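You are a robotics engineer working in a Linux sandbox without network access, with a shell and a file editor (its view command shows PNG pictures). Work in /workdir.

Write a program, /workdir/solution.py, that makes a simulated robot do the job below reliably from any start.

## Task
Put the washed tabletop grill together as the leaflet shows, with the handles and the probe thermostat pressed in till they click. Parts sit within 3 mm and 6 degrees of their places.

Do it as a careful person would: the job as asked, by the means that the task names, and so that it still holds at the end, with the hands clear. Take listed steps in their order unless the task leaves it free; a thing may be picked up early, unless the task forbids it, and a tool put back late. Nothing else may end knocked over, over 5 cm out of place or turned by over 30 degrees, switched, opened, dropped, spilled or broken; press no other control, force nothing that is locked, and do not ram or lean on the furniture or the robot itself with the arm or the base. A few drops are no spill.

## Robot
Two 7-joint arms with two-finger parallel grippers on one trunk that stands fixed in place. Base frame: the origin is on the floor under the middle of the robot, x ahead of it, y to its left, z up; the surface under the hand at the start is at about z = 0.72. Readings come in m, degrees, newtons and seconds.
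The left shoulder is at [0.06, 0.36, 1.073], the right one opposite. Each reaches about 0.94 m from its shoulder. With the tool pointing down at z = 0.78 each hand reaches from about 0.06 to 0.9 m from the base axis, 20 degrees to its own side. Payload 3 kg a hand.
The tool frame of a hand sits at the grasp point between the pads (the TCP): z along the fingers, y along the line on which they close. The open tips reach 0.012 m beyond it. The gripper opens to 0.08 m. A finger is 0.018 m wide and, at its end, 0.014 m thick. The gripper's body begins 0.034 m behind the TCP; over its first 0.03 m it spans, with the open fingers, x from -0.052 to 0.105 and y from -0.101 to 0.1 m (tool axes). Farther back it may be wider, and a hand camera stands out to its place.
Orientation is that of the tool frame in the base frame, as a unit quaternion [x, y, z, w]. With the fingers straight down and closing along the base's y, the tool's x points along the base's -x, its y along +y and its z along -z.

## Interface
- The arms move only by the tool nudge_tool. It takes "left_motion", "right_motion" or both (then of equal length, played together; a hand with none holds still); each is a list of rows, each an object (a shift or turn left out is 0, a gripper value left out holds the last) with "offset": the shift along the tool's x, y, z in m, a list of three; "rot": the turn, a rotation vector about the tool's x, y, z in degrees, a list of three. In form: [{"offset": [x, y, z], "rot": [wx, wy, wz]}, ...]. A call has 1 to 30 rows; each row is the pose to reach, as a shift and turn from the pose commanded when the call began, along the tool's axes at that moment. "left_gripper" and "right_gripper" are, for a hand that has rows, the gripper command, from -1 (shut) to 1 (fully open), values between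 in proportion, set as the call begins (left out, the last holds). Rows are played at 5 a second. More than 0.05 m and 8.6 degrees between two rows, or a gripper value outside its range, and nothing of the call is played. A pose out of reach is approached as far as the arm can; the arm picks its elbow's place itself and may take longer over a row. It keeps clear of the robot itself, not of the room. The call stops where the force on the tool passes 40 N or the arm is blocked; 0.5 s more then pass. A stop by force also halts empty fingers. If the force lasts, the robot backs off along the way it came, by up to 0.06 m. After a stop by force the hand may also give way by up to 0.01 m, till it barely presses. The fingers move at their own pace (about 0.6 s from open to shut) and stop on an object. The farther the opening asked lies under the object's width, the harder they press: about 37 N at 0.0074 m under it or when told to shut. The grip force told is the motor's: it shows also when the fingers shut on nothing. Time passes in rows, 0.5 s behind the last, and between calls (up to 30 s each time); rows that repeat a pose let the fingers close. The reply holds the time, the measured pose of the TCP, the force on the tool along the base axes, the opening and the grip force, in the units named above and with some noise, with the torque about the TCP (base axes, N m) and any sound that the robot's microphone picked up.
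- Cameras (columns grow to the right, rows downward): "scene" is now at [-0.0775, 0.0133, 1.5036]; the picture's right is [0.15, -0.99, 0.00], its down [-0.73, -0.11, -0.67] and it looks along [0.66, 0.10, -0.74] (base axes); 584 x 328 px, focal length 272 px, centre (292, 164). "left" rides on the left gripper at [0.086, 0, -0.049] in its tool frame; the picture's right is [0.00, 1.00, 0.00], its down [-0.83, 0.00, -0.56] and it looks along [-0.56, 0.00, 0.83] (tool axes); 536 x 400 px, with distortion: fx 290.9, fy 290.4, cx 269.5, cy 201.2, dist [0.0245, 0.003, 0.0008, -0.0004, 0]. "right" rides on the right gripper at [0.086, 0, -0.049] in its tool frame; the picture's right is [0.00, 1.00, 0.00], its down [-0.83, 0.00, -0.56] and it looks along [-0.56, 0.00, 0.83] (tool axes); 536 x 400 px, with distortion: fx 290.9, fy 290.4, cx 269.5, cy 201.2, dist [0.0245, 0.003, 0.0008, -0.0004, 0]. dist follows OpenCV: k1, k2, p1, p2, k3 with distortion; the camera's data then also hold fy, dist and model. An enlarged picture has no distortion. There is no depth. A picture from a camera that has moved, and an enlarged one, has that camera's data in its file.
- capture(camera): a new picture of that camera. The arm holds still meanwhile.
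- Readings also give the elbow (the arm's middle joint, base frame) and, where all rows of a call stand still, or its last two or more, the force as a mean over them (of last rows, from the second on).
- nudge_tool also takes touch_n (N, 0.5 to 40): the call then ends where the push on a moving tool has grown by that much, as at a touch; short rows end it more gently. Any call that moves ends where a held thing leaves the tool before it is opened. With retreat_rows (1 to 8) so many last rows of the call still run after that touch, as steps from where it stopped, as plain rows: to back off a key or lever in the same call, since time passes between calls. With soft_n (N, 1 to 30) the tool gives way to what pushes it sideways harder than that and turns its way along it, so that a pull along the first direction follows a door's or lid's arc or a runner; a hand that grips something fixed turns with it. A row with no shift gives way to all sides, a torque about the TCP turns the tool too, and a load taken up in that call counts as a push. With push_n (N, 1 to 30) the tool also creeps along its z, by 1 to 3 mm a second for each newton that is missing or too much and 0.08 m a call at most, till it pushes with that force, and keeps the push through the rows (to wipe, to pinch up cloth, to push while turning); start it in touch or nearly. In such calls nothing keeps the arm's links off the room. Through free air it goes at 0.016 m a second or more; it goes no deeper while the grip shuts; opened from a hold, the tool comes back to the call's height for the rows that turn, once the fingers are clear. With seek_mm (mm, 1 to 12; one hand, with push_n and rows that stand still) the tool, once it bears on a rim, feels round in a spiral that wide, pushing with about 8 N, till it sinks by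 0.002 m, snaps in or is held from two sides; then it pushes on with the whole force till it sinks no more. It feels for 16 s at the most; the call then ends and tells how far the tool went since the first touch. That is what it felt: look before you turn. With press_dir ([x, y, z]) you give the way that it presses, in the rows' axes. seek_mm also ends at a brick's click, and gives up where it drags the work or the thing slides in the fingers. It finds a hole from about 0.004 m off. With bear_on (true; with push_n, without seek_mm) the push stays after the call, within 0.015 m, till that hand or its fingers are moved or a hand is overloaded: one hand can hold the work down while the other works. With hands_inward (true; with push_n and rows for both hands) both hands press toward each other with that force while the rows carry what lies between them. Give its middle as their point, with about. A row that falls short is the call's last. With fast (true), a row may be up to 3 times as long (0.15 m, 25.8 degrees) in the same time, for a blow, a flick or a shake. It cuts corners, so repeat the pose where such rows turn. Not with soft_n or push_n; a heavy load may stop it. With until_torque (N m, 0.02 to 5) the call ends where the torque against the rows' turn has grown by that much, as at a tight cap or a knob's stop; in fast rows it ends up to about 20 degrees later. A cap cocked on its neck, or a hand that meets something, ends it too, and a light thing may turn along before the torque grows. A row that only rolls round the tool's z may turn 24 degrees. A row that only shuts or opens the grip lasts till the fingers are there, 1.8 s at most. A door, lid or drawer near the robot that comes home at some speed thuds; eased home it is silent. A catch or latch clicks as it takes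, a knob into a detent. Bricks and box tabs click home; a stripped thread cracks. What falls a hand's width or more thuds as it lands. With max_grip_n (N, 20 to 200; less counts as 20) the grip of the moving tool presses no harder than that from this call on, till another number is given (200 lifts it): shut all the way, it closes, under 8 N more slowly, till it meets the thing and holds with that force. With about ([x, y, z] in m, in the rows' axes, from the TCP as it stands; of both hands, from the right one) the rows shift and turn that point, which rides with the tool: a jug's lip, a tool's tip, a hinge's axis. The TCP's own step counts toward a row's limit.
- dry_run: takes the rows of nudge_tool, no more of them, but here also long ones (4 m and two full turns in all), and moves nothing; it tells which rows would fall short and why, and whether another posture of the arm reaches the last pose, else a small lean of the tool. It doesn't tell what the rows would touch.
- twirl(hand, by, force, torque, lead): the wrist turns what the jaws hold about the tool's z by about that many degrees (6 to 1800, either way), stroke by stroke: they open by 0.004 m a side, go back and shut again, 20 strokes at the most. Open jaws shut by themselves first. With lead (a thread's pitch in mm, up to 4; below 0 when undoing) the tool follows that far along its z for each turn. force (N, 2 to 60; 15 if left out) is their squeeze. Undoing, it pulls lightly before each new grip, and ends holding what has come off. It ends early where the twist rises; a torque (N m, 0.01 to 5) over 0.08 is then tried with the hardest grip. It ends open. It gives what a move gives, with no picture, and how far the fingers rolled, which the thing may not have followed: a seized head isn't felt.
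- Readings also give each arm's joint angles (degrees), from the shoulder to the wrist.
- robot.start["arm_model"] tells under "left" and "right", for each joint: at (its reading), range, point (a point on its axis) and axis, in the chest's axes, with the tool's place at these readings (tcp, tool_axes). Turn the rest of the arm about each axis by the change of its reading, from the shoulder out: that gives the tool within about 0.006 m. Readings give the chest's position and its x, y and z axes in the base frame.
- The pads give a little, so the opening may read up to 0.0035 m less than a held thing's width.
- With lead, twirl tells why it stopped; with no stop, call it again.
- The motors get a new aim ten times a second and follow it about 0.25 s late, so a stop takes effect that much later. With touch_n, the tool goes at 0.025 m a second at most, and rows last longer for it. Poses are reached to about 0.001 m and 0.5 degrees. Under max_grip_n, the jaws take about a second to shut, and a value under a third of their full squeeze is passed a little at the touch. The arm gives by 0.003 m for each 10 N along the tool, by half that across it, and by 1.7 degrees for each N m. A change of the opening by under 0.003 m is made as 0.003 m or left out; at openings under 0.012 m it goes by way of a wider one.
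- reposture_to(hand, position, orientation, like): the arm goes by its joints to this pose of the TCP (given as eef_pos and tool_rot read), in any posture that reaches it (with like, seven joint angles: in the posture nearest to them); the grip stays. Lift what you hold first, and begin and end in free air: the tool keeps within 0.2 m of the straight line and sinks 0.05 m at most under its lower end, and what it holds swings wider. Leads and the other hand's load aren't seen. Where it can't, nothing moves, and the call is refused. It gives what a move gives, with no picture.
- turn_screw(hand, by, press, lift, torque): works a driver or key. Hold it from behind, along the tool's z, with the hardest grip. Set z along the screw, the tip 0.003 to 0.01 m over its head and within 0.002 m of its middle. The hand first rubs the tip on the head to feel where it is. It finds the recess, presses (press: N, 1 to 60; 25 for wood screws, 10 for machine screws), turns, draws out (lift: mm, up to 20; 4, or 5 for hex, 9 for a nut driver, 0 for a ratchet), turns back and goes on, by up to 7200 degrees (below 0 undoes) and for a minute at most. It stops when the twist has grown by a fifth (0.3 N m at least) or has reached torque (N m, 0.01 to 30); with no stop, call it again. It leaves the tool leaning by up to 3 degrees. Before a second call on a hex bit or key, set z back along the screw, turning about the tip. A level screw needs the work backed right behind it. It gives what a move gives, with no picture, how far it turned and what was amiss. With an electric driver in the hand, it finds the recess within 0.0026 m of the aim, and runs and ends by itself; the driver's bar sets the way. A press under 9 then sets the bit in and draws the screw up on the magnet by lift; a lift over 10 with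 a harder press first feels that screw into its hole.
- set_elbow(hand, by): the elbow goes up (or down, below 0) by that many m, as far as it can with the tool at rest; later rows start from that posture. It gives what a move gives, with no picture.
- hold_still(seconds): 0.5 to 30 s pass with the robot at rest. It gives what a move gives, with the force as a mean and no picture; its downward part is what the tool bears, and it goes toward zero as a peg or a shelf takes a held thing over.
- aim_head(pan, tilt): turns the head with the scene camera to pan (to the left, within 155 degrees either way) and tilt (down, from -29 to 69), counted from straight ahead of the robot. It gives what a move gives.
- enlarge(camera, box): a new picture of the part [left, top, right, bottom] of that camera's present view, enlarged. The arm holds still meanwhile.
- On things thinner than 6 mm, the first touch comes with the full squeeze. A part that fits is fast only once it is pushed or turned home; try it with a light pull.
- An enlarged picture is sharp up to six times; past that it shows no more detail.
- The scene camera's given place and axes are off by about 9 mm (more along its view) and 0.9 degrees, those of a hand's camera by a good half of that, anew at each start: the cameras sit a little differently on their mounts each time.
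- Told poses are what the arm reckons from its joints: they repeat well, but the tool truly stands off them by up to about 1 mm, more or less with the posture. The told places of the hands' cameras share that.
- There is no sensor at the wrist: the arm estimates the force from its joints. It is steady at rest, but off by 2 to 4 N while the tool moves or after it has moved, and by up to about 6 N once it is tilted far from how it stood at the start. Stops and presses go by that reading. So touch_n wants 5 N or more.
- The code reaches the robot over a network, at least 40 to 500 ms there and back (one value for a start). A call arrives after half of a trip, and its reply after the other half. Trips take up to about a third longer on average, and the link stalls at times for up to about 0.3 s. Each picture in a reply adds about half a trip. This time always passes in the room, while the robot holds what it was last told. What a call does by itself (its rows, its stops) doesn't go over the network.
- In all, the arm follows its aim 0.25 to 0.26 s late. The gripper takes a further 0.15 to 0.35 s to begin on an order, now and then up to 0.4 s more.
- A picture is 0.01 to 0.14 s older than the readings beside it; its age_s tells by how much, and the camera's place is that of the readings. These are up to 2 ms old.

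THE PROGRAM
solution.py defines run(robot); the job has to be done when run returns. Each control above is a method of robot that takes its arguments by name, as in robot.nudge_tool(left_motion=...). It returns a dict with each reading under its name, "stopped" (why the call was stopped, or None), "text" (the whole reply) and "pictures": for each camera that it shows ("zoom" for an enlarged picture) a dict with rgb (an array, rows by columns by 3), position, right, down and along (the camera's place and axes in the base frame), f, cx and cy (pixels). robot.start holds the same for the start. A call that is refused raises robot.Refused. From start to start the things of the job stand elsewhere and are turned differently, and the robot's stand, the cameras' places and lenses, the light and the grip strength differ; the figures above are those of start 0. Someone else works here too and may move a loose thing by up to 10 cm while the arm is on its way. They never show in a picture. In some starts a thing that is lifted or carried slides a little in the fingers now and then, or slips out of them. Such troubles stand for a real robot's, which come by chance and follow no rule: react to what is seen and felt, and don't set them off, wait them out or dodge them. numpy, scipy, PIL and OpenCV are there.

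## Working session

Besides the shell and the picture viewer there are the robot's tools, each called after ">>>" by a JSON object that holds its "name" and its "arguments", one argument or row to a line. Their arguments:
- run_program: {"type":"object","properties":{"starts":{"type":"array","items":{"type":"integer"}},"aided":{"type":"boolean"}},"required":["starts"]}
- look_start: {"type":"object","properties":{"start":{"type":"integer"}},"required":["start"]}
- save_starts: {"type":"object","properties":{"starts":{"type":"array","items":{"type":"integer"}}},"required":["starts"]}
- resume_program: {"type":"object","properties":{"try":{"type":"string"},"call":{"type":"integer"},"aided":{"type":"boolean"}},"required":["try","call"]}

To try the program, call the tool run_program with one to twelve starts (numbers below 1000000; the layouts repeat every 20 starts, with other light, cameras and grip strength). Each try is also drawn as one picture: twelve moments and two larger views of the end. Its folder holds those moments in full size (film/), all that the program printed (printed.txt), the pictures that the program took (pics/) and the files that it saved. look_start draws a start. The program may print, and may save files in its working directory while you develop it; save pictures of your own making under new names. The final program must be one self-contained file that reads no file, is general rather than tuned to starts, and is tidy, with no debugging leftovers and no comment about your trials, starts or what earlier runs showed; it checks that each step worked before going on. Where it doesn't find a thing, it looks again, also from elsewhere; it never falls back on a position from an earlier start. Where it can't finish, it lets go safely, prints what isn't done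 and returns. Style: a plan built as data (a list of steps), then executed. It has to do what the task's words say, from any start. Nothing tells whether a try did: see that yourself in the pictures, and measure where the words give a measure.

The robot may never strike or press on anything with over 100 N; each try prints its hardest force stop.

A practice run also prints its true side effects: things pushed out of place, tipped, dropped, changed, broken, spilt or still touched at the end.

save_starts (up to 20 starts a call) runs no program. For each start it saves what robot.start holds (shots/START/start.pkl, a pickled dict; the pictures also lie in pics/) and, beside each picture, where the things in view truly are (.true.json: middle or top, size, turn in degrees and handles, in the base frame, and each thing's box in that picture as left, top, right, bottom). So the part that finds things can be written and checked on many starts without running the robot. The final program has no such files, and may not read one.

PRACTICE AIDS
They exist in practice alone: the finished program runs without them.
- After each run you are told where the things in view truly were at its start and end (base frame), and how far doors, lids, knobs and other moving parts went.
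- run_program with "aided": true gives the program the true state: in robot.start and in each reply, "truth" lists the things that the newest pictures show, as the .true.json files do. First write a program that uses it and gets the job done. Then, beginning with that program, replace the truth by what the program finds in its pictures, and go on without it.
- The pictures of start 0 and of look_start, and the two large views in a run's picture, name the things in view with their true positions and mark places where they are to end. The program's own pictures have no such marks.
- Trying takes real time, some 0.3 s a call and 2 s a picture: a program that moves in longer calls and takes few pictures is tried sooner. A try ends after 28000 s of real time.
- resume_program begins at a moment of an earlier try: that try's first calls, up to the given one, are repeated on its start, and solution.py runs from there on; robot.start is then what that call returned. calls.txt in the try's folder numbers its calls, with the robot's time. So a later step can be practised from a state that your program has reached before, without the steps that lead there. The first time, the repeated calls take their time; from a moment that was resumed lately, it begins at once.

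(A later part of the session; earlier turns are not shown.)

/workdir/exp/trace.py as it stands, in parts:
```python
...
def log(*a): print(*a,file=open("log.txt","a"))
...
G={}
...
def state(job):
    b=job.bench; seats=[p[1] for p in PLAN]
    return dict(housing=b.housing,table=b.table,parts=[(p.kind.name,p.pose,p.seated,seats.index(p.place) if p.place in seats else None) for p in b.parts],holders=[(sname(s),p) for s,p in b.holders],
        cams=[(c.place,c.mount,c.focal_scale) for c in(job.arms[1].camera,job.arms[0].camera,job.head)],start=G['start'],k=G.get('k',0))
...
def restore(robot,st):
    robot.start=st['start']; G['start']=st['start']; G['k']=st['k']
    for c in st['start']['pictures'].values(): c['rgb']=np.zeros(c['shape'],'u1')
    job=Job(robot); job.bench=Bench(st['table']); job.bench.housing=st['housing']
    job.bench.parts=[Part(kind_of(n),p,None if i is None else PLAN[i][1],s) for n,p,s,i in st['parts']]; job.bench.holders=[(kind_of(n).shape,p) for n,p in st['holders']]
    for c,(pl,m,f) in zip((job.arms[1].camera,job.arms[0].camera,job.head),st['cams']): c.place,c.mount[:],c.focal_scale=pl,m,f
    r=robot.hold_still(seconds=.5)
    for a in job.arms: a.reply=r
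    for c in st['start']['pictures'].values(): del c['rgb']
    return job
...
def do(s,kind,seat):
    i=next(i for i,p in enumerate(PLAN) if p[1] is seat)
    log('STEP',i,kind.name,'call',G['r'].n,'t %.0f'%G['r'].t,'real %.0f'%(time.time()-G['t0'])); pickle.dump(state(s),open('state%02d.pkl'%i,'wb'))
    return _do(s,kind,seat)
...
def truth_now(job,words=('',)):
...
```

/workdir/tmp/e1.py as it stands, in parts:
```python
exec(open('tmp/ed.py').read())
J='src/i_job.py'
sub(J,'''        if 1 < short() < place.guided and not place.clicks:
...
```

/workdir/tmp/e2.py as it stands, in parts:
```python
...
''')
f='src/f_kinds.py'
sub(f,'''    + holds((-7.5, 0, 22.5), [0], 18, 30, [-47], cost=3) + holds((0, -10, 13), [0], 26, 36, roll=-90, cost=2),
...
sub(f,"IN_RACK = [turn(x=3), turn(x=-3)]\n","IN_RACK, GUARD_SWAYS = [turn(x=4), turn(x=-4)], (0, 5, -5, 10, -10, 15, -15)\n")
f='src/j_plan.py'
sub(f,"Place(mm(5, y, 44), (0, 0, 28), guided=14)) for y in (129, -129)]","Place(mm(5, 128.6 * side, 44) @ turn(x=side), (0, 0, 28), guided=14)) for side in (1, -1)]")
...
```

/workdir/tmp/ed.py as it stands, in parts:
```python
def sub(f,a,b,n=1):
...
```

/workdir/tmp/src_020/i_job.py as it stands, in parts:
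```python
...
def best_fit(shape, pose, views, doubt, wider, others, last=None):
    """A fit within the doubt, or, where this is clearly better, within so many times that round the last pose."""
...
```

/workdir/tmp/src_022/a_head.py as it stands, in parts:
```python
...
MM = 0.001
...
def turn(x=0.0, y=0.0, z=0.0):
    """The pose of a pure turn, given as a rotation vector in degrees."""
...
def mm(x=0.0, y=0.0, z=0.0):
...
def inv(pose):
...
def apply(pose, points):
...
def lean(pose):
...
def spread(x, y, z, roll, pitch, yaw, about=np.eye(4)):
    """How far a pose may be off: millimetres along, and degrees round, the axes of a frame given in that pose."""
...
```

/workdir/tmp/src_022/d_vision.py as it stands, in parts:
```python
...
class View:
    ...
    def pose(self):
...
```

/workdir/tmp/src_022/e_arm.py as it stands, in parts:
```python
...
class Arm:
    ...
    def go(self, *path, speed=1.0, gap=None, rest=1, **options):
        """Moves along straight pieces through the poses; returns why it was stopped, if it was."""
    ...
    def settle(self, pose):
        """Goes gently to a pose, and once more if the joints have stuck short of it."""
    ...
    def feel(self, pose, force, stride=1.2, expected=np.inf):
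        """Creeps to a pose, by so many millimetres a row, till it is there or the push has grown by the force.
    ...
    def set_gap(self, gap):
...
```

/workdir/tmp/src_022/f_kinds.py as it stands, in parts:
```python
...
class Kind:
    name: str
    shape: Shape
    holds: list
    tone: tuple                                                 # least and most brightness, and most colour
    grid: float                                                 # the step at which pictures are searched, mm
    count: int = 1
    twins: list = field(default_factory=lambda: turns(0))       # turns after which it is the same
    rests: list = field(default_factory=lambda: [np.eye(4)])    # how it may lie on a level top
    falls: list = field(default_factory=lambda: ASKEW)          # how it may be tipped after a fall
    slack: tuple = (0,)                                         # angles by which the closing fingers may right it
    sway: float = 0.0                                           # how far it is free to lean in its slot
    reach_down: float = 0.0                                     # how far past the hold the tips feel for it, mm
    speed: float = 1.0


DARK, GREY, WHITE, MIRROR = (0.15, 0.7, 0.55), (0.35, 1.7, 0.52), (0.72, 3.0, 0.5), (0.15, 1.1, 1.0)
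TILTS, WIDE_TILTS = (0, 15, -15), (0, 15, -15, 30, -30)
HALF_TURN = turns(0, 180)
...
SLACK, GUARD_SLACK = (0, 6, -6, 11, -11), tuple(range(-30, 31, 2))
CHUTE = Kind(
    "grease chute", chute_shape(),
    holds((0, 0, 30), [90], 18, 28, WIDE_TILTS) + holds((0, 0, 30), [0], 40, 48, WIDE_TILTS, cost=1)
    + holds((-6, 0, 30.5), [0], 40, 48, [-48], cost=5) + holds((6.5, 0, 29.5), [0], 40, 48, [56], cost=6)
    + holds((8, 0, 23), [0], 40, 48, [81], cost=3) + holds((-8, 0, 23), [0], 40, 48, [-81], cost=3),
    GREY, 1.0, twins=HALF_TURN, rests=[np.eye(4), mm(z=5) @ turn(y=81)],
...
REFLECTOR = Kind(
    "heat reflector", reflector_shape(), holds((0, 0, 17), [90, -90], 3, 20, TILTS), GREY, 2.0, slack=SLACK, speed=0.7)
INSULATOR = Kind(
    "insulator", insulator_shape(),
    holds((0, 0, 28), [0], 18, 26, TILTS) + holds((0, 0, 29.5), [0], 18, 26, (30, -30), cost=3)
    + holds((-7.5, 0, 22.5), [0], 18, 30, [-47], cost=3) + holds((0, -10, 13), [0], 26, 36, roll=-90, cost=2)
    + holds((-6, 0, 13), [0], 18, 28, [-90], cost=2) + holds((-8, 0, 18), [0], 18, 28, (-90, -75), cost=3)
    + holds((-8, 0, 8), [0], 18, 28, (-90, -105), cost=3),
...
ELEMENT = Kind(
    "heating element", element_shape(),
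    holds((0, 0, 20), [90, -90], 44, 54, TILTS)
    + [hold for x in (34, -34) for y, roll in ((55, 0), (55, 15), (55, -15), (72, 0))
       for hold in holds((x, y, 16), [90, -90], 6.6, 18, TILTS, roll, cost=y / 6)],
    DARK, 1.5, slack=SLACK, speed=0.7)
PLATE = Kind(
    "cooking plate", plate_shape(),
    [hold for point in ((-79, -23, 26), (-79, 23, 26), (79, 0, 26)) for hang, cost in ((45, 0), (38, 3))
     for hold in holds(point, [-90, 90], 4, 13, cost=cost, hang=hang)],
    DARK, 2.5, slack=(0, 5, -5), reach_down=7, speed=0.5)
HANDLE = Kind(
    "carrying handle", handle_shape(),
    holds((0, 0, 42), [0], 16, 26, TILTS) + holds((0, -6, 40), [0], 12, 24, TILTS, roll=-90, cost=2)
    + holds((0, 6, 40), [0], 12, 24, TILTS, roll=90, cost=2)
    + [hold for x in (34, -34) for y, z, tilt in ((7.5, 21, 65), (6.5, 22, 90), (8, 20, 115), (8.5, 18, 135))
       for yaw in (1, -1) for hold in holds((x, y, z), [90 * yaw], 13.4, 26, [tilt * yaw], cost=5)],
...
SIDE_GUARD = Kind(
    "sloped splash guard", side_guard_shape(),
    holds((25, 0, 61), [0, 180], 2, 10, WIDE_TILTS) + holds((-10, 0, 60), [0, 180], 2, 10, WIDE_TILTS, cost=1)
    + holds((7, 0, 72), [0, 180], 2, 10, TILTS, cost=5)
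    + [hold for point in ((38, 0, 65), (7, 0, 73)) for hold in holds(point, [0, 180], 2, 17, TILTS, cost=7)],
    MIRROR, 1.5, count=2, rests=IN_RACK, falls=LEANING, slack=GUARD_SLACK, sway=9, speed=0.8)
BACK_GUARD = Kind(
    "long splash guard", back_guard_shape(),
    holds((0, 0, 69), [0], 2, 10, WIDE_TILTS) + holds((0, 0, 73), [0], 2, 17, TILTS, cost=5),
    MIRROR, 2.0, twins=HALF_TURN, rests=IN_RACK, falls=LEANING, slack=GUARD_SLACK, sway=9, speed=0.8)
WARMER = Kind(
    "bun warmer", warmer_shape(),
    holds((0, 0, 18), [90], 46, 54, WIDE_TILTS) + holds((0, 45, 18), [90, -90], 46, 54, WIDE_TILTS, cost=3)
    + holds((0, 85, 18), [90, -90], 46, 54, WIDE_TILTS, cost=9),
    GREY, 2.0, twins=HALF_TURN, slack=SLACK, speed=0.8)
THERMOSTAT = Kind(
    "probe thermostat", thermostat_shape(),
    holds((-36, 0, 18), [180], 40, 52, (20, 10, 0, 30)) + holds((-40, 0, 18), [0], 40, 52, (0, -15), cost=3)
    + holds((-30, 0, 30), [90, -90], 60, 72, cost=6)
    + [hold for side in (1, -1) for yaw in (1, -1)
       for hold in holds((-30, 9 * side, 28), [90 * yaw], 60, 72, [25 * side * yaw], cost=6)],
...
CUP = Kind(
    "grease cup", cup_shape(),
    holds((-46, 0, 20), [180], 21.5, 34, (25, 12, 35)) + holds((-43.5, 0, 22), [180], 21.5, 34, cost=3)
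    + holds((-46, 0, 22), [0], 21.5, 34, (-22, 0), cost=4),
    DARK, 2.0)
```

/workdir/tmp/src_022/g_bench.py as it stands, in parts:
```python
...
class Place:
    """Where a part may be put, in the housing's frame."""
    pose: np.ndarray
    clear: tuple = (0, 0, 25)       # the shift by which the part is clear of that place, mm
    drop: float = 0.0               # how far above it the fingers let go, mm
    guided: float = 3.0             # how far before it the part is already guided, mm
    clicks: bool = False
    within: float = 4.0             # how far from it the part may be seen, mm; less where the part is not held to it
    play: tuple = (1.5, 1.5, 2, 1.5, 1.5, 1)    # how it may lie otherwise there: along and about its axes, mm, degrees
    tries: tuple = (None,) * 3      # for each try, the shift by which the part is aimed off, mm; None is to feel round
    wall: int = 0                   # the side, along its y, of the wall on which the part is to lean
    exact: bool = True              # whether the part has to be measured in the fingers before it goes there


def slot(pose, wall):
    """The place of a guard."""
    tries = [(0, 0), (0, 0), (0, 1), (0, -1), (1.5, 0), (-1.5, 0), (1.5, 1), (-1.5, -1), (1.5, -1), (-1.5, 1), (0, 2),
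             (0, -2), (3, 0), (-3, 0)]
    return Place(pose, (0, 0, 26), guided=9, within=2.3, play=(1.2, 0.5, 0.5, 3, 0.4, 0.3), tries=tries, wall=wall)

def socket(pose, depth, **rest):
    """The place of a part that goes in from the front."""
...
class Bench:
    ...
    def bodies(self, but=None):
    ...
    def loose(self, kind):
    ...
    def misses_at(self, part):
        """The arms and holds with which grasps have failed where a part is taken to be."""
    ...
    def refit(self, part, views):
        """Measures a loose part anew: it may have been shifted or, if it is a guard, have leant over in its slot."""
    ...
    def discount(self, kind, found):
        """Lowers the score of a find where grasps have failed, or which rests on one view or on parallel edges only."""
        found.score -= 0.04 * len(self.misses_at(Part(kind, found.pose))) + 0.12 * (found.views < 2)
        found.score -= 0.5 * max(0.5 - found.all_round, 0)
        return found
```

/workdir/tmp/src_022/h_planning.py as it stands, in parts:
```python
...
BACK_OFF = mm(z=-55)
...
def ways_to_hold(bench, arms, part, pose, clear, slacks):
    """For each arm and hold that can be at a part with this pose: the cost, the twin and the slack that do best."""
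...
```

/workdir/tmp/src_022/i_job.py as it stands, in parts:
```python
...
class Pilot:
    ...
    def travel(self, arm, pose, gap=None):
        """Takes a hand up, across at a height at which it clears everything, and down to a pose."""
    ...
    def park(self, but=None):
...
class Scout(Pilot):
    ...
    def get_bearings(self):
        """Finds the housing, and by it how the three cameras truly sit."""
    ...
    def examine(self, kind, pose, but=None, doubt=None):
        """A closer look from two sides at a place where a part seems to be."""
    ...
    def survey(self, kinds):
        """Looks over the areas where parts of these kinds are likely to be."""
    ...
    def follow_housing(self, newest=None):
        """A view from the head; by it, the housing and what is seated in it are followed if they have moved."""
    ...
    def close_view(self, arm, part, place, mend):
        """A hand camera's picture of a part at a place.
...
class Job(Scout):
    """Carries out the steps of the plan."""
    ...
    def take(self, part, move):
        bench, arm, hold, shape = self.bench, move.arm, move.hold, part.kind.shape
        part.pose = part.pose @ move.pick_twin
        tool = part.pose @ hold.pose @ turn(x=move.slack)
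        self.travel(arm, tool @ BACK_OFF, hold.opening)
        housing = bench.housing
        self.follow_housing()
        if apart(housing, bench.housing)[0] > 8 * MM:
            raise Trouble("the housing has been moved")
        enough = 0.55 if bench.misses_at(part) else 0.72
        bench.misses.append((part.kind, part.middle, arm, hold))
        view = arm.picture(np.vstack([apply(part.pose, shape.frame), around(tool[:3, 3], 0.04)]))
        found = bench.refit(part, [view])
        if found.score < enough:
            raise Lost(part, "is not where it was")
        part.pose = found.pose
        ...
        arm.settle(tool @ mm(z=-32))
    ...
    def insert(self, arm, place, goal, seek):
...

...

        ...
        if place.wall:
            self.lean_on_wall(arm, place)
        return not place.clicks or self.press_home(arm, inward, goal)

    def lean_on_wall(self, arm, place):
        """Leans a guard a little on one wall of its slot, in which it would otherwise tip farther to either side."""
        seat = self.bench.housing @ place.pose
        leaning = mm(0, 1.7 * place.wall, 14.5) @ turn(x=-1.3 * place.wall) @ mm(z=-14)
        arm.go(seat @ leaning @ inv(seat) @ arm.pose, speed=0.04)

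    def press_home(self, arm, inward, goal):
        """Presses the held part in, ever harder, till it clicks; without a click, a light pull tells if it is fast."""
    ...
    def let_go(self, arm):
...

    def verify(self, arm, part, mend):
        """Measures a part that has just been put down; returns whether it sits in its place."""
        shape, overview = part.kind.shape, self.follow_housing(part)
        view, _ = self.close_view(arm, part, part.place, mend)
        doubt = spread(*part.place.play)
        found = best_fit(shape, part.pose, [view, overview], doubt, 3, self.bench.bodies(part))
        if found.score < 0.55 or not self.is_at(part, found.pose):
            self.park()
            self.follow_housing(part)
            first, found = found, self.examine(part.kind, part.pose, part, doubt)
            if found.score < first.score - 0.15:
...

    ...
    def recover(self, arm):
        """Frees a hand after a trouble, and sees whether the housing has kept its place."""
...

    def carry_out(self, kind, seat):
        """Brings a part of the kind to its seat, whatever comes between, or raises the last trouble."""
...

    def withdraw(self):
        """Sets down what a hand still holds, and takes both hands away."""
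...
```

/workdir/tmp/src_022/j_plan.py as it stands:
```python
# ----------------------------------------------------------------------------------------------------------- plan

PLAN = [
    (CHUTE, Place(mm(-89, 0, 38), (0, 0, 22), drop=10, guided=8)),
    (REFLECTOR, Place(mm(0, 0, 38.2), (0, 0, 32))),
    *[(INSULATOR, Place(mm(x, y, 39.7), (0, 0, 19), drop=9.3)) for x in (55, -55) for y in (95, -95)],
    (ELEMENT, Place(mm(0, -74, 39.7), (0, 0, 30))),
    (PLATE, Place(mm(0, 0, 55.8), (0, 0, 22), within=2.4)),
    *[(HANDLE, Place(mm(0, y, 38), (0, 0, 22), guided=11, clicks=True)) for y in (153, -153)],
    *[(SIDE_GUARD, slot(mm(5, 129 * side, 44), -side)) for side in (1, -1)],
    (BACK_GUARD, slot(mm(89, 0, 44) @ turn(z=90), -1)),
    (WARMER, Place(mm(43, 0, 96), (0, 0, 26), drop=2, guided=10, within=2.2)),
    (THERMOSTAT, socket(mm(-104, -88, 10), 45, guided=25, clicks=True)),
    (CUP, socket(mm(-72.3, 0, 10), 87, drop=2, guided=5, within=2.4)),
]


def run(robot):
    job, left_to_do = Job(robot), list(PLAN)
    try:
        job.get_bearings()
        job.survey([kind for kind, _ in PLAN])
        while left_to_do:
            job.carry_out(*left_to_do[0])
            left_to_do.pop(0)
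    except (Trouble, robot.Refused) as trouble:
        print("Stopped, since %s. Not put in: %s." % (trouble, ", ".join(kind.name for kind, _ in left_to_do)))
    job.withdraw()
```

```bash
cd /workdir && cat dev.py | head -20 && cat py && python3 - <<'P'
exec(open('tmp/ed.py').read())
# faint edges
sub('f_kinds.py','''    speed: float = 1.0

''','''    speed: float = 1.0
    faint: float = 0.0                                          # how much less its edges may score on a grey table

''')
sub('f_kinds.py',"GREY, 2.0, twins=HALF_TURN, slack=SLACK, speed=0.8)","GREY, 2.0, twins=HALF_TURN, slack=SLACK, speed=0.8, faint=0.13)")
sub('g_bench.py','''        """Lowers the score of a find where grasps have failed, or which rests on one view or on parallel edges only."""
        found.score -= 0.04''','''        """Lowers the score of a find where grasps have failed, or which rests on one view or on parallel edges only."""
        found.score += kind.faint
        found.score -= 0.04''')
sub('i_job.py',"enough = 0.55 if bench.misses_at(part) else 0.72","enough = (0.55 if bench.misses_at(part) else 0.72) - part.kind.faint")
# leaning pose as a property of the place
sub('g_bench.py','''has to be measured in the fingers before it goes there

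''','''has to be measured in the fingers before it goes there

    @property
    def leaning(self):
        """The motion, in the housing's frame, that leans a guard on that wall; upright, it would tip farther."""
        return self.pose @ mm(0, 1.7 * self.wall, 14.5) @ turn(x=-1.3 * self.wall) @ mm(z=-14) @ inv(self.pose)

''')
sub('i_job.py','''            self.lean_on_wall(arm, place)
''','''            arm.go(self.bench.housing @ place.leaning @ inv(self.bench.housing) @ arm.pose, speed=0.04)
''')
sub('i_job.py','''    def lean_on_wall(self, arm, place):
        """Leans a guard a little on one wall of its slot, in which it would otherwise tip farther to either side."""
        seat = self.bench.housing @ place.pose
        leaning = mm(0, 1.7 * place.wall, 14.5) @ turn(x=-1.3 * place.wall) @ mm(z=-14)
        arm.go(seat @ leaning @ inv(seat) @ arm.pose, speed=0.04)

''','')
sub('i_job.py','''    def verify(self, arm, part, mend):
        """Measures a part that has just been put down; returns whether it sits in its place."""
        shape, overview = part.kind.shape, self.follow_housing(part)
        view, _ = self.close_view(arm, part, part.place, mend)
        doubt = spread(*part.place.play)
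        found = best_fit(shape, part.pose, [view, overview], doubt, 3, self.bench.bodies(part))
        if found''','''    def measure_seat(self, arm, part, mend):
        """Measures how a part sits in its place, under the hand."""
        overview = self.follow_housing(part)
        view, mend[:] = self.close_view(arm, part, part.place, mend)
        doubt = spread(*part.place.play)
        return best_fit(part.kind.shape, part.pose, [view, overview], doubt, 3, self.bench.bodies(part))

    def verify(self, arm, part, mend):
        """Returns whether a part that has just been put down sits in its place."""
        found = self.measure_seat(arm, part, mend)
        if found''')
sub('i_job.py',"first, found = found, self.examine(part.kind, part.pose, part, doubt)","first, found = found, self.examine(part.kind, part.pose, part, spread(*part.place.play))")
sub('i_job.py','''    def carry_out(self, kind, seat):''','''    def put_in(self, kind, seat):''')
sub('i_job.py','''    def withdraw(self):''','''    def straighten(self, arm, place, mend, now, upright):
        """Pinches a guard that has tipped over in its slot, where the tool's pose is now, and leans it on its wall."""
        housing = self.bench.housing
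        arm.settle(inv(mend) @ now @ mm(z=-32))
        if not arm.feel(inv(mend) @ now, 6, stride=2, expected=2):
            arm.set_gap(0)
            arm.go(inv(mend) @ housing @ place.leaning @ inv(housing) @ upright, speed=0.04)
        self.let_go(arm)

    def look_after(self, kind, seat):
        """Looks again at a part that stands loosely in its seat, and sets it right if later steps have shaken it."""
        bench, mend, middle = self.bench, np.eye(4), kind.shape.middle
        for last_look in (False, False, True):
            part = next(part for part in bench.parts if part.place is seat and part.seated)
            ways = ways_to_hold(bench, self.arms, part, part.pose, seat.clear, [0])
            if not ways:
                return
            arm, hold = min(ways, key=lambda way: way[1].cost + ways[way][0])
            grasp = ways[arm, hold][1] @ hold.pose
            self.travel(arm, part.pose @ grasp @ BACK_OFF, hold.opening)
            found = self.measure_seat(arm, part, mend)
            aside = np.linalg.norm(apply(found.pose, middle) - apply(bench.housing @ seat.pose, middle))
            if found.score < 0.6 or aside < 2.7 * MM and lean(found.pose) < 4.5:
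                return
            if last_look:
                print("The %s still sits %.1f mm from its place." % (kind.name, aside / MM))
            elif seat.wall:
                self.straighten(arm, seat, mend, found.pose @ grasp, part.pose @ grasp)
            else:
                part.pose, part.seated = found.pose, False
                self.put_in(kind, seat)

    def withdraw(self):''')
open('src/j_plan.py','w').write('''# ----------------------------------------------------------------------------------------------------------- plan

SIDE_SLOTS = [slot(mm(5, 129 * side, 44), -side) for side in (1, -1)]
BACK_SLOT = slot(mm(89, 0, 44) @ turn(z=90), -1)
ON_GUARDS = Place(mm(43, 0, 96), (0, 0, 26), drop=2, guided=10, within=2.2)

PLAN = [
    (Job.put_in, CHUTE, Place(mm(-89, 0, 38), (0, 0, 22), drop=10, guided=8)),
    (Job.put_in, REFLECTOR, Place(mm(0, 0, 38.2), (0, 0, 32))),
    *[(Job.put_in, INSULATOR, Place(mm(x, y, 39.7), (0, 0, 19), drop=9.3)) for x in (55, -55) for y in (95, -95)],
    (Job.put_in, ELEMENT, Place(mm(0, -74, 39.7), (0, 0, 30))),
    (Job.put_in, PLATE, Place(mm(0, 0, 55.8), (0, 0, 22), within=2.4)),
    *[(Job.put_in, HANDLE, Place(mm(0, y, 38), (0, 0, 22), guided=11, clicks=True)) for y in (153, -153)],
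    *[(Job.put_in, SIDE_GUARD, seat) for seat in SIDE_SLOTS],
    (Job.put_in, BACK_GUARD, BACK_SLOT),
    *[(Job.look_after, SIDE_GUARD, seat) for seat in SIDE_SLOTS],
    (Job.put_in, WARMER, ON_GUARDS),
    (Job.put_in, THERMOSTAT, socket(mm(-104, -88, 10), 45, guided=25, clicks=True)),
    (Job.put_in, CUP, socket(mm(-72.3, 0, 10), 87, drop=2, guided=5, within=2.4)),
    *[(Job.look_after, SIDE_GUARD, seat) for seat in SIDE_SLOTS],
    (Job.look_after, BACK_GUARD, BACK_SLOT),
    (Job.look_after, WARMER, ON_GUARDS),
]


def run(robot):
    job, left_to_do = Job(robot), list(PLAN)
    try:
        job.get_bearings()
        job.survey([kind for _, kind, _ in PLAN])
        while left_to_do:
            action, kind, seat = left_to_do[0]
            action(job, kind, seat)
            left_to_do.pop(0)
    except (Trouble, robot.Refused) as trouble:
        undone = [kind.name for action, kind, _ in left_to_do if action is Job.put_in]
        print("Stopped, since %s. Not done: %s." % (trouble, ", ".join(undone) or "the last look at the loose parts"))
    job.withdraw()
''')
P
sed -i 's/\bPLAN\b/SEATS/g' exp/drops.py exp/e10.py exp/e11.py exp/e9.py exp/fd.py exp/fd3.py exp/mc.py exp/plan1.py; sed -i 's/carry_out/put_in/g' exp/*.py; cat exp/sumlog.py; cat exp/sl.sh
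```

```text
import glob,pickle,sys
import numpy as np, cv2
from PIL import Image, ImageDraw
for _f in sorted(glob.glob('/workdir/src/[a-y]_*.py')): exec(compile(open(_f).read(),_f,'exec'))
from rect import load,rect,stack
np.set_printoptions(precision=2,suppress=True,linewidth=160)
def draw(view,items,scale=2,gain=1,crop=None,label=None,dots=True):
    im=view.rgb if gain==1 else (255*(view.rgb/255.)**(1/gain)).astype('u1')
    im=cv2.resize(im,None,fx=scale,fy=scale,interpolation=cv2.INTER_CUBIC)
    for shape,pose in items:
        e=Edges(view,shape,pose,3,[(s,p) for s,p in items if s is not shape])
        if not e.count: continue
        o,c=e.nearest(1.2)
        for p,oo,cc in zip(e.pixels,o,c):
            q=(p+.5)*scale-.5
            cv2.circle(im,(int(q[0]*16),int(q[1]*16)),14,(0,255,0) if cc>.3 and abs(oo)<1 else (255,0,255),-1,cv2.LINE_AA,4)
    im=Image.fromarray(im)
    if crop: im=im.crop([c*scale for c in crop])
    if label: ImageDraw.Draw(im).text((3,3),label,fill=(0,255,255))
    return im
#!/bin/bash
cd /workdir; PYTHONPATH=/workdir:$PYTHONPATH exec python3 "$@"
import sys,glob,re
for d in sorted(glob.glob(sys.argv[1]),key=lambda d:int(d.split('start')[1])):
    L=open(d+'/log.txt').read().split('\n'); s=d.split('/')[-1]+':'; 
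    for l in L:
        if l.startswith('STEP'): s+=' %s'%l.split()[1]
        elif l.startswith(' TAKE'): s+=l.split(' hold')[0].split()[-1][0]
        elif 'TROUBLE' in l: s+=' [%s]'%re.sub(r"TROUBLE|Lost\(|Trouble\(|'|\"|\)|the ","",l).strip()[:75]
        elif 'ISAT False' in l: s+='!'
        elif 'INSERT False' in l: s+='x'
        elif 'seek<' in l: s+='s'
        elif 'thud' in l: s+='(thud)'
        elif l.startswith('END') or 'Error' in l: s+=' '+l
    print(s)
#!/bin/bash
# sl.sh run_start step [maxlines]
awk -v s="$2" '/^STEP/{on=($2==s)} on' runs/$1/log.txt | grep -v 'go<move\|follow_housing\|close_view' | sed 's/{.touch_n.: \([0-9]*\)}/T\1/; s/  */ /g; s/\[ /[/g; s/in housing/@/; s/np.float64//g; s/array//g' | cut -c1-${4:-200} | head -${3:-40}
```

```bash
cd /workdir && python3 - <<'P'
exec(open('tmp/ed.py').read())
s=open('src/i_job.py').read()
a=s.index('    def straighten(self'); b=s.index('    def withdraw(self)')
s=s[:a]+'''    def set_right(self, arm, part, grasp, opening):
        """Returns whether a seated part still sits well. If not, a guard is pinched upright; another counts as loose."""
        bench, place, middle, mend = self.bench, part.place, part.kind.shape.middle, np.eye(4)
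        self.travel(arm, part.pose @ grasp @ BACK_OFF, opening)
        found = self.measure_seat(arm, part, mend)
        aside = np.linalg.norm(apply(found.pose, middle) - apply(bench.housing @ place.pose, middle))
        if found.score < 0.6 or (aside < 2.7 * MM and lean(found.pose) < 4.5):
            return True
        if place.wall:
            tool = inv(mend) @ found.pose @ grasp
            arm.settle(tool @ mm(z=-32))
            if not arm.feel(tool, 6, stride=2, expected=2):
                arm.set_gap(0)
                arm.go(inv(mend) @ bench.housing @ place.leaning @ inv(bench.housing) @ part.pose @ grasp, speed=0.04)
            self.let_go(arm)
        else:
            part.pose, part.seated = found.pose, False
        return False

    def look_after(self, kind, seat):
        """Sees to it that a part which stands loosely in its seat has not been shaken out of it by later steps."""
        for _ in range(3):
            part = next(part for part in self.bench.parts if part.place is seat and part.seated)
            ways = ways_to_hold(self.bench, self.arms, part, part.pose, seat.clear, [0])
            if not ways:
                return
            arm, hold = min(ways, key=lambda way: way[1].cost + ways[way][0])
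            try:
                if self.set_right(arm, part, ways[arm, hold][1] @ hold.pose, hold.opening):
                    return
            except Trouble:
                self.recover(arm)
            if not part.seated:
                self.put_in(kind, seat)
        print("The %s may sit a little off its place." % kind.name)

'''+s[b:]
open('src/i_job.py','w').write(s)
T='/workdir/exp/trace.py'
sub(T,"G={}\n","G={}\nSEATS=[(k,s) for a,k,s in PLAN if a is Job.put_in]\n")
sub(T,"seats=[p[1] for p in PLAN]","seats=[p[1] for p in SEATS]")
sub(T,"else PLAN[i][1],s)","else SEATS[i][1],s)")
sub(T,"enumerate(PLAN) if p[1] is seat","enumerate(SEATS) if p[1] is seat")
sub(T,'''    for kind,seat in PLAN[step:STOP]: job.put_in(kind,seat)
''','''    first=next(i for i,p in enumerate(PLAN) if p[2] is SEATS[step][1])
    for action,kind,seat in PLAN[first:STOP]: action(job,kind,seat)
''')
open(T,'a').write('''_sr=Job.set_right
def set_right(s,arm,part,grasp,opening):
    log(' LOOK',part.kind.name,arm.name,'seat',[p[1] for p in SEATS].index(part.place),'call',G['r'].n); ok=_sr(s,arm,part,grasp,opening); log('  SITS',ok); return ok
Job.set_right=set_right
PLAN[:]=[(getattr(Job,a.__name__),k,s) for a,k,s in PLAN]
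''')
sub('/workdir/dev.py',"from rect import","SEATS=[(k,s) for a,k,s in PLAN if a is Job.put_in]\nfrom rect import")
sub('/workdir/exp/sumlog.py',"        elif 'INSERT False' in l","        elif l.startswith(' LOOK'): s+='.'\n        elif 'SITS False' in l: s+='P'\n        elif 'INSERT False' in l")
P
cat > exp/e12.py <<'P'
# stress: after the job, tip guards over and look after them again
def tip_over(job,seat):
    b=job.bench; part=next(p for p in b.parts if p.place is seat); mend=np.eye(4)
    ways=ways_to_hold(b,job.arms,part,part.pose,seat.clear,[0]); arm,hold=min(ways,key=lambda w:w[1].cost+ways[w][0]); grasp=ways[arm,hold][1]@hold.pose
    job.travel(arm,part.pose@grasp@BACK_OFF,hold.opening); f=job.measure_seat(arm,part,mend); tool=inv(mend)@f.pose@grasp
    arm.settle(tool@mm(z=-32)); arm.feel(tool,6,stride=2,expected=2); arm.set_gap(0); w=seat.wall
    M=seat.pose@mm(0,1.0*w,14)@turn(x=-7*w)@mm(z=-14)@inv(seat.pose)
    arm.go(inv(mend)@b.housing@M@inv(b.housing)@part.pose@grasp,speed=0.04); job.let_go(arm)
def stress(job,kind,seat):
    W=('guard','warm'); job.park(); log('TRUTH0',truth_now(job))
    side=SIDE_SLOTS[int(job.bench.table[0,3]*1e4)%2]
    tip_over(job,side); tip_over(job,BACK_SLOT); job.park(); log('TIPPED',truth_now(job,W))
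    for a,k,s in PLAN[-5:-1]: a(job,k,s)
PLAN.append((stress,WARMER,None))
P
cat > tmp/t1.py <<'P'
exec(open('dev.py').read())
import types
exec(open('exp/refit.py').read().split("if __name__")[0]) if False else None
print(len(PLAN),len(SEATS))
P
./py tmp/t1.py; sed -n 1,40p exp/plan1.py
```

```text
22 16
from dev import *
from exp.truth import truth
import time
class Rb: pass
import os; LEAN=float(os.environ.get("LEAN",4))
def bench_of(n):
    rb=Rb(); rb.start=pickle.load(open(f'shots/{n}/start.pkl','rb')); job=Job(rb); T=truth(n)
    h=[t for t in T if t['name']=='grill housing'][0]['centre']; B=job.bench=Bench(shift(h[0],h[1],.72))
    for k in {p[0].name:p[0] for p in SEATS}.values():
        for t in T:
            if t['name']!=k.name: continue
            r=k.rests[1] if k is INSULATOR and t['centre'][2]<.73 else np.eye(4)
            p=shift(*t['centre'])@turn(z=t["yaw"]+(0 if "guard" in k.name else 90))@r@shift(*-k.shape.middle)
            if k.sway: p=p@mm(z=-30)@mm(z=30)@turn(x=LEAN)
            if k is PLATE: p[2,3]=.726
            if k is HANDLE: p[2,3]=.727
            if r[2,2]<.5: p[2,3]=.729
            B.parts.append(Part(k,p))
        if k is THERMOSTAT and B.missing(k): B.parts.append(Part(k,B.housing@mm(-95,-235,6)))
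    job.find=lambda k:None
    return job
def step(job,kind,seat):
    B=job.bench; s=[]
    for _ in range(5):
        try: part,m=job.choose(kind,seat)
        except Trouble: s.append('FAIL'); part=sorted(B.loose(kind),key=lambda p:p.pose[0,3])[0]; break
        tool=part.pose@m.pick_twin@m.hold.pose@turn(x=m.slack); t2=mm(z=m.place.drop)@B.housing@m.place.pose@m.place_twin@m.hold.pose
        c=max(m.arm.strain(tool),m.arm.strain(t2))
        s.append('%s%d%s%s'%(m.arm.name[0],kind.holds.index(m.hold),'s%d'%m.slack if m.slack else '','(%.0f)'%c if c>3 else ''))
        part.pose=B.housing@m.place.pose@m.place_twin
        if m.place is seat: break
    part.pose=B.housing@seat.pose; part.seated=True
    return '+'.join(s)
def one(n):
    job=bench_of(n); s='%2d'%n; t0=time.time()
    for kind,seat in SEATS: s+=' %s:%s'%(kind.name.split()[-1][:3],step(job,kind,seat) if job.bench.loose(kind) else 'none')
    return s+' %.0fs'%(time.time()-t0)
if __name__=='__main__':
    from multiprocessing import Pool
    for r in Pool(2).imap(one,eval(sys.argv[1])): print(r)
```

```bash
cd /workdir && exp/sl.sh 022_start97 10 70 170 | grep -v "settle\|^ #.*go<feel.*TOUCH$" | cut -c1-170 | grep "TAKE\|TROUBLE\|INSERT\|FIT\|RETRACE\|ISAT" | head -50
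```

```text
 TAKE sloped splash guard left hold 0 slack 2 at [177.5 -47.5 5.9 2.9 -3. -93.7] to [5. 129. 44. 0. 0. 0.]
 FIT f139_take_guard 0.95/208 moved [0.5 -0. 0. -0.1 0. -0.1] @ [177.5 -48. 5.9 2.9 -2.9 -93.8]
 TROUBLE Lost('the sloped splash guard slipped out of the fingers') call 313
 RETRACE 1 sloped splash guard last [148. -18.2 96.3 0.9 -1.4 -79.3] -> [(([170.2, -41.3, 20.1, 19.9, -20.4, -88.6]), False)] 49s
 TAKE sloped splash guard left hold 10 slack 8 at [170.2 -41.3 20.1 19.9 -20.4 -88.6] to [5. 129. 44. 0. 0. 0.]
 FIT f142_take_guard 0.93/211 moved [0.2 -0.1 -0. -0.1 0. 0.1] @ [170.2 -41.4 20. 19.8 -20.3 -88.5]
 FIT f145_measure_grip_guard 0.82/178 0.83/111 0.77/68 moved [-0.3 -1.7 -2.2 0.1 0.2 0.1] @ [5.3 127.7 98.2 0.2 0. 0.2]
 FIT f146_measure_grip_guard 0.72/182 0.74/117 0.83/66 moved [2.2 -0.2 -7.9 0.3 -0.1 -1.1] @ [7.8 129.2 92.5 0.4 -0.3 -0.9]
 FIT f149_measure_grip_guard 0.80/179 0.79/111 0.84/68 moved [-0.1 0.2 -0.5 0.3 0. 0. ] @ [4.9 128. 89.6 0.4 0. 0.3]
 FIT f150_measure_grip_guard 0.83/177 0.82/109 0.90/68 moved [0.5 1.1 -6.6 -0.1 -0.3 -1.2] @ [5.5 128.9 83.4 0.1 -0.3 -1. ]
 FIT f153_measure_grip_guard 0.78/177 0.74/108 0.84/70 moved [-0.5 -0.2 -0.2 0. 0. -0.1] @ [5.7 128.8 73.1 -0.1 -0. 0.1]
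 FIT f154_measure_grip_guard 0.75/175 0.73/107 0.88/68 moved [0.4 -0.2 -4.4 -1.3 -0.6 -1.4] @ [6.6 129. 68.5 -1.1 -0.7 -1.1]
 INSERT False off [1.9 -0.1 29.5] clicked False
 FIT f157_measure_grip_guard 0.64/171 0.66/105 0.70/68 moved [2.1 1.4 -2.7 0.2 -1.1 -1.1] @ [6.8 130.4 97.1 0.1 -1.2 -1. ]
 FIT f158_measure_grip_guard 0.76/176 0.80/105 0.70/70 moved [-0.9 0.6 -6.7 -0.8 0.3 -1.4] @ [3.8 129.5 93.1 -1. 0.2 -1.3]
 FIT f161_measure_grip_guard 0.85/173 0.84/103 0.88/70 moved [-0.2 -0.1 -0.7 -0.1 0. 0.1] @ [3.4 129.5 85.3 -1.1 0.2 -1.2]
 FIT f162_measure_grip_guard 0.91/148 0.95/75 0.86/72 moved [-1.3 -3.2 -1.5 -2.6 0.2 -1.4] @ [2.3 126.4 84.5 -3.6 0.4 -2.7]
 FIT f165_measure_grip_guard 0.87/179 0.87/107 0.91/72 moved [-0.6 0.5 -0.6 0.2 0. 0.6] @ [4.5 130. 70.5 0.2 0.1 0.7]
 INSERT False off [0.8 0.1 21. ] clicked False
 FIT f168_measure_grip_guard 0.61/194 0.60/124 0.68/72 moved [-1.9 -1.3 0.6 -0.4 1.3 -0.5] @ [3. 127.5 100.8 -0.2 1.4 -0.4]
 FIT f169_measure_grip_guard 0.70/191 0.73/114 0.68/77 moved [-4.3 -3.6 0.2 -2.7 -0.5 -1.3] @ [0.6 125.2 100.3 -2.5 -0.4 -1.1]
 FIT f172_measure_grip_guard 0.78/183 0.79/107 0.80/76 moved [0.6 -0.3 -0.4 -0.3 -0. -0.2] @ [-0.1 126. 91.7 -2.7 -0.9 -1.4]
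 FIT f173_measure_grip_guard 0.78/183 0.79/105 0.82/78 moved [0.1 -0.5 -0.8 -0.4 -1.1 -0.4] @ [-0.6 125.8 91.3 -2.8 -1.9 -1.5]
 FIT f176_measure_grip_guard 0.77/176 0.76/100 0.88/76 moved [0.9 0.8 -3. 0.4 -0.1 0.3] @ [5. 130.8 66.7 0.5 0.2 0.4]
 FIT f177_measure_grip_guard 0.78/180 0.74/104 0.95/76 moved [1.4 1.7 -3.4 1.1 -0.5 0.6] @ [6. 131.4 65.8 1. -0.3 0.5]
 INSERT False off [-0. -0.1 21.1] clicked False
 FIT f180_measure_grip_guard 0.77/192 0.81/115 0.69/76 moved [2.1 1.6 -0.7 0.7 -1.2 1. ] @ [7.4 131.7 99.2 0.8 -1.2 0.9]
 FIT f181_measure_grip_guard 0.82/201 0.86/123 0.73/78 moved [0.7 3.5 -2.6 2.6 -0.5 1.6] @ [6. 133.7 97.3 2.6 -0.4 1.4]
 FIT f184_measure_grip_guard 0.89/199 0.88/121 0.87/78 moved [-1.1 1. -2.2 0.8 0.2 0.4] @ [4.8 132.5 89.4 1.6 -1. 1.7]
 FIT f187_measure_grip_guard 0.91/188 0.90/112 0.96/76 moved [-0.3 0.7 -0.8 0.8 0. 0.1] @ [6.1 126.8 71.4 -0.3 -0.1 -0.6]
 INSERT True off [0.2 -3.1 2.4] clicked False
 FIT f190_verify_guard 0.85/438 0.95/226 0.75/213 moved [0.8 -0. 0. 3.4 0.1 -0.1] @ [5.8 129. 44. 3.4 0.1 -0.1]
 FIT f191_verify_guard 0.86/435 0.96/223 0.74/213 moved [1.2 0. 0.1 3.4 -0. -0.1] @ [6.2 129. 44.1 3.4 -0. -0.1]
 ISAT True [0.8 -0. 0. 3.4 0.1 -0.1]
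 ISAT True [0.8 -0. 0. 3.4 0.1 -0.1]
```

```bash
cd /workdir && ./mk exp/e12.py && python3 -c "
exec(open('solution.py').read()); print(len(PLAN))" && rm -f log.txt
```

```text
23
```

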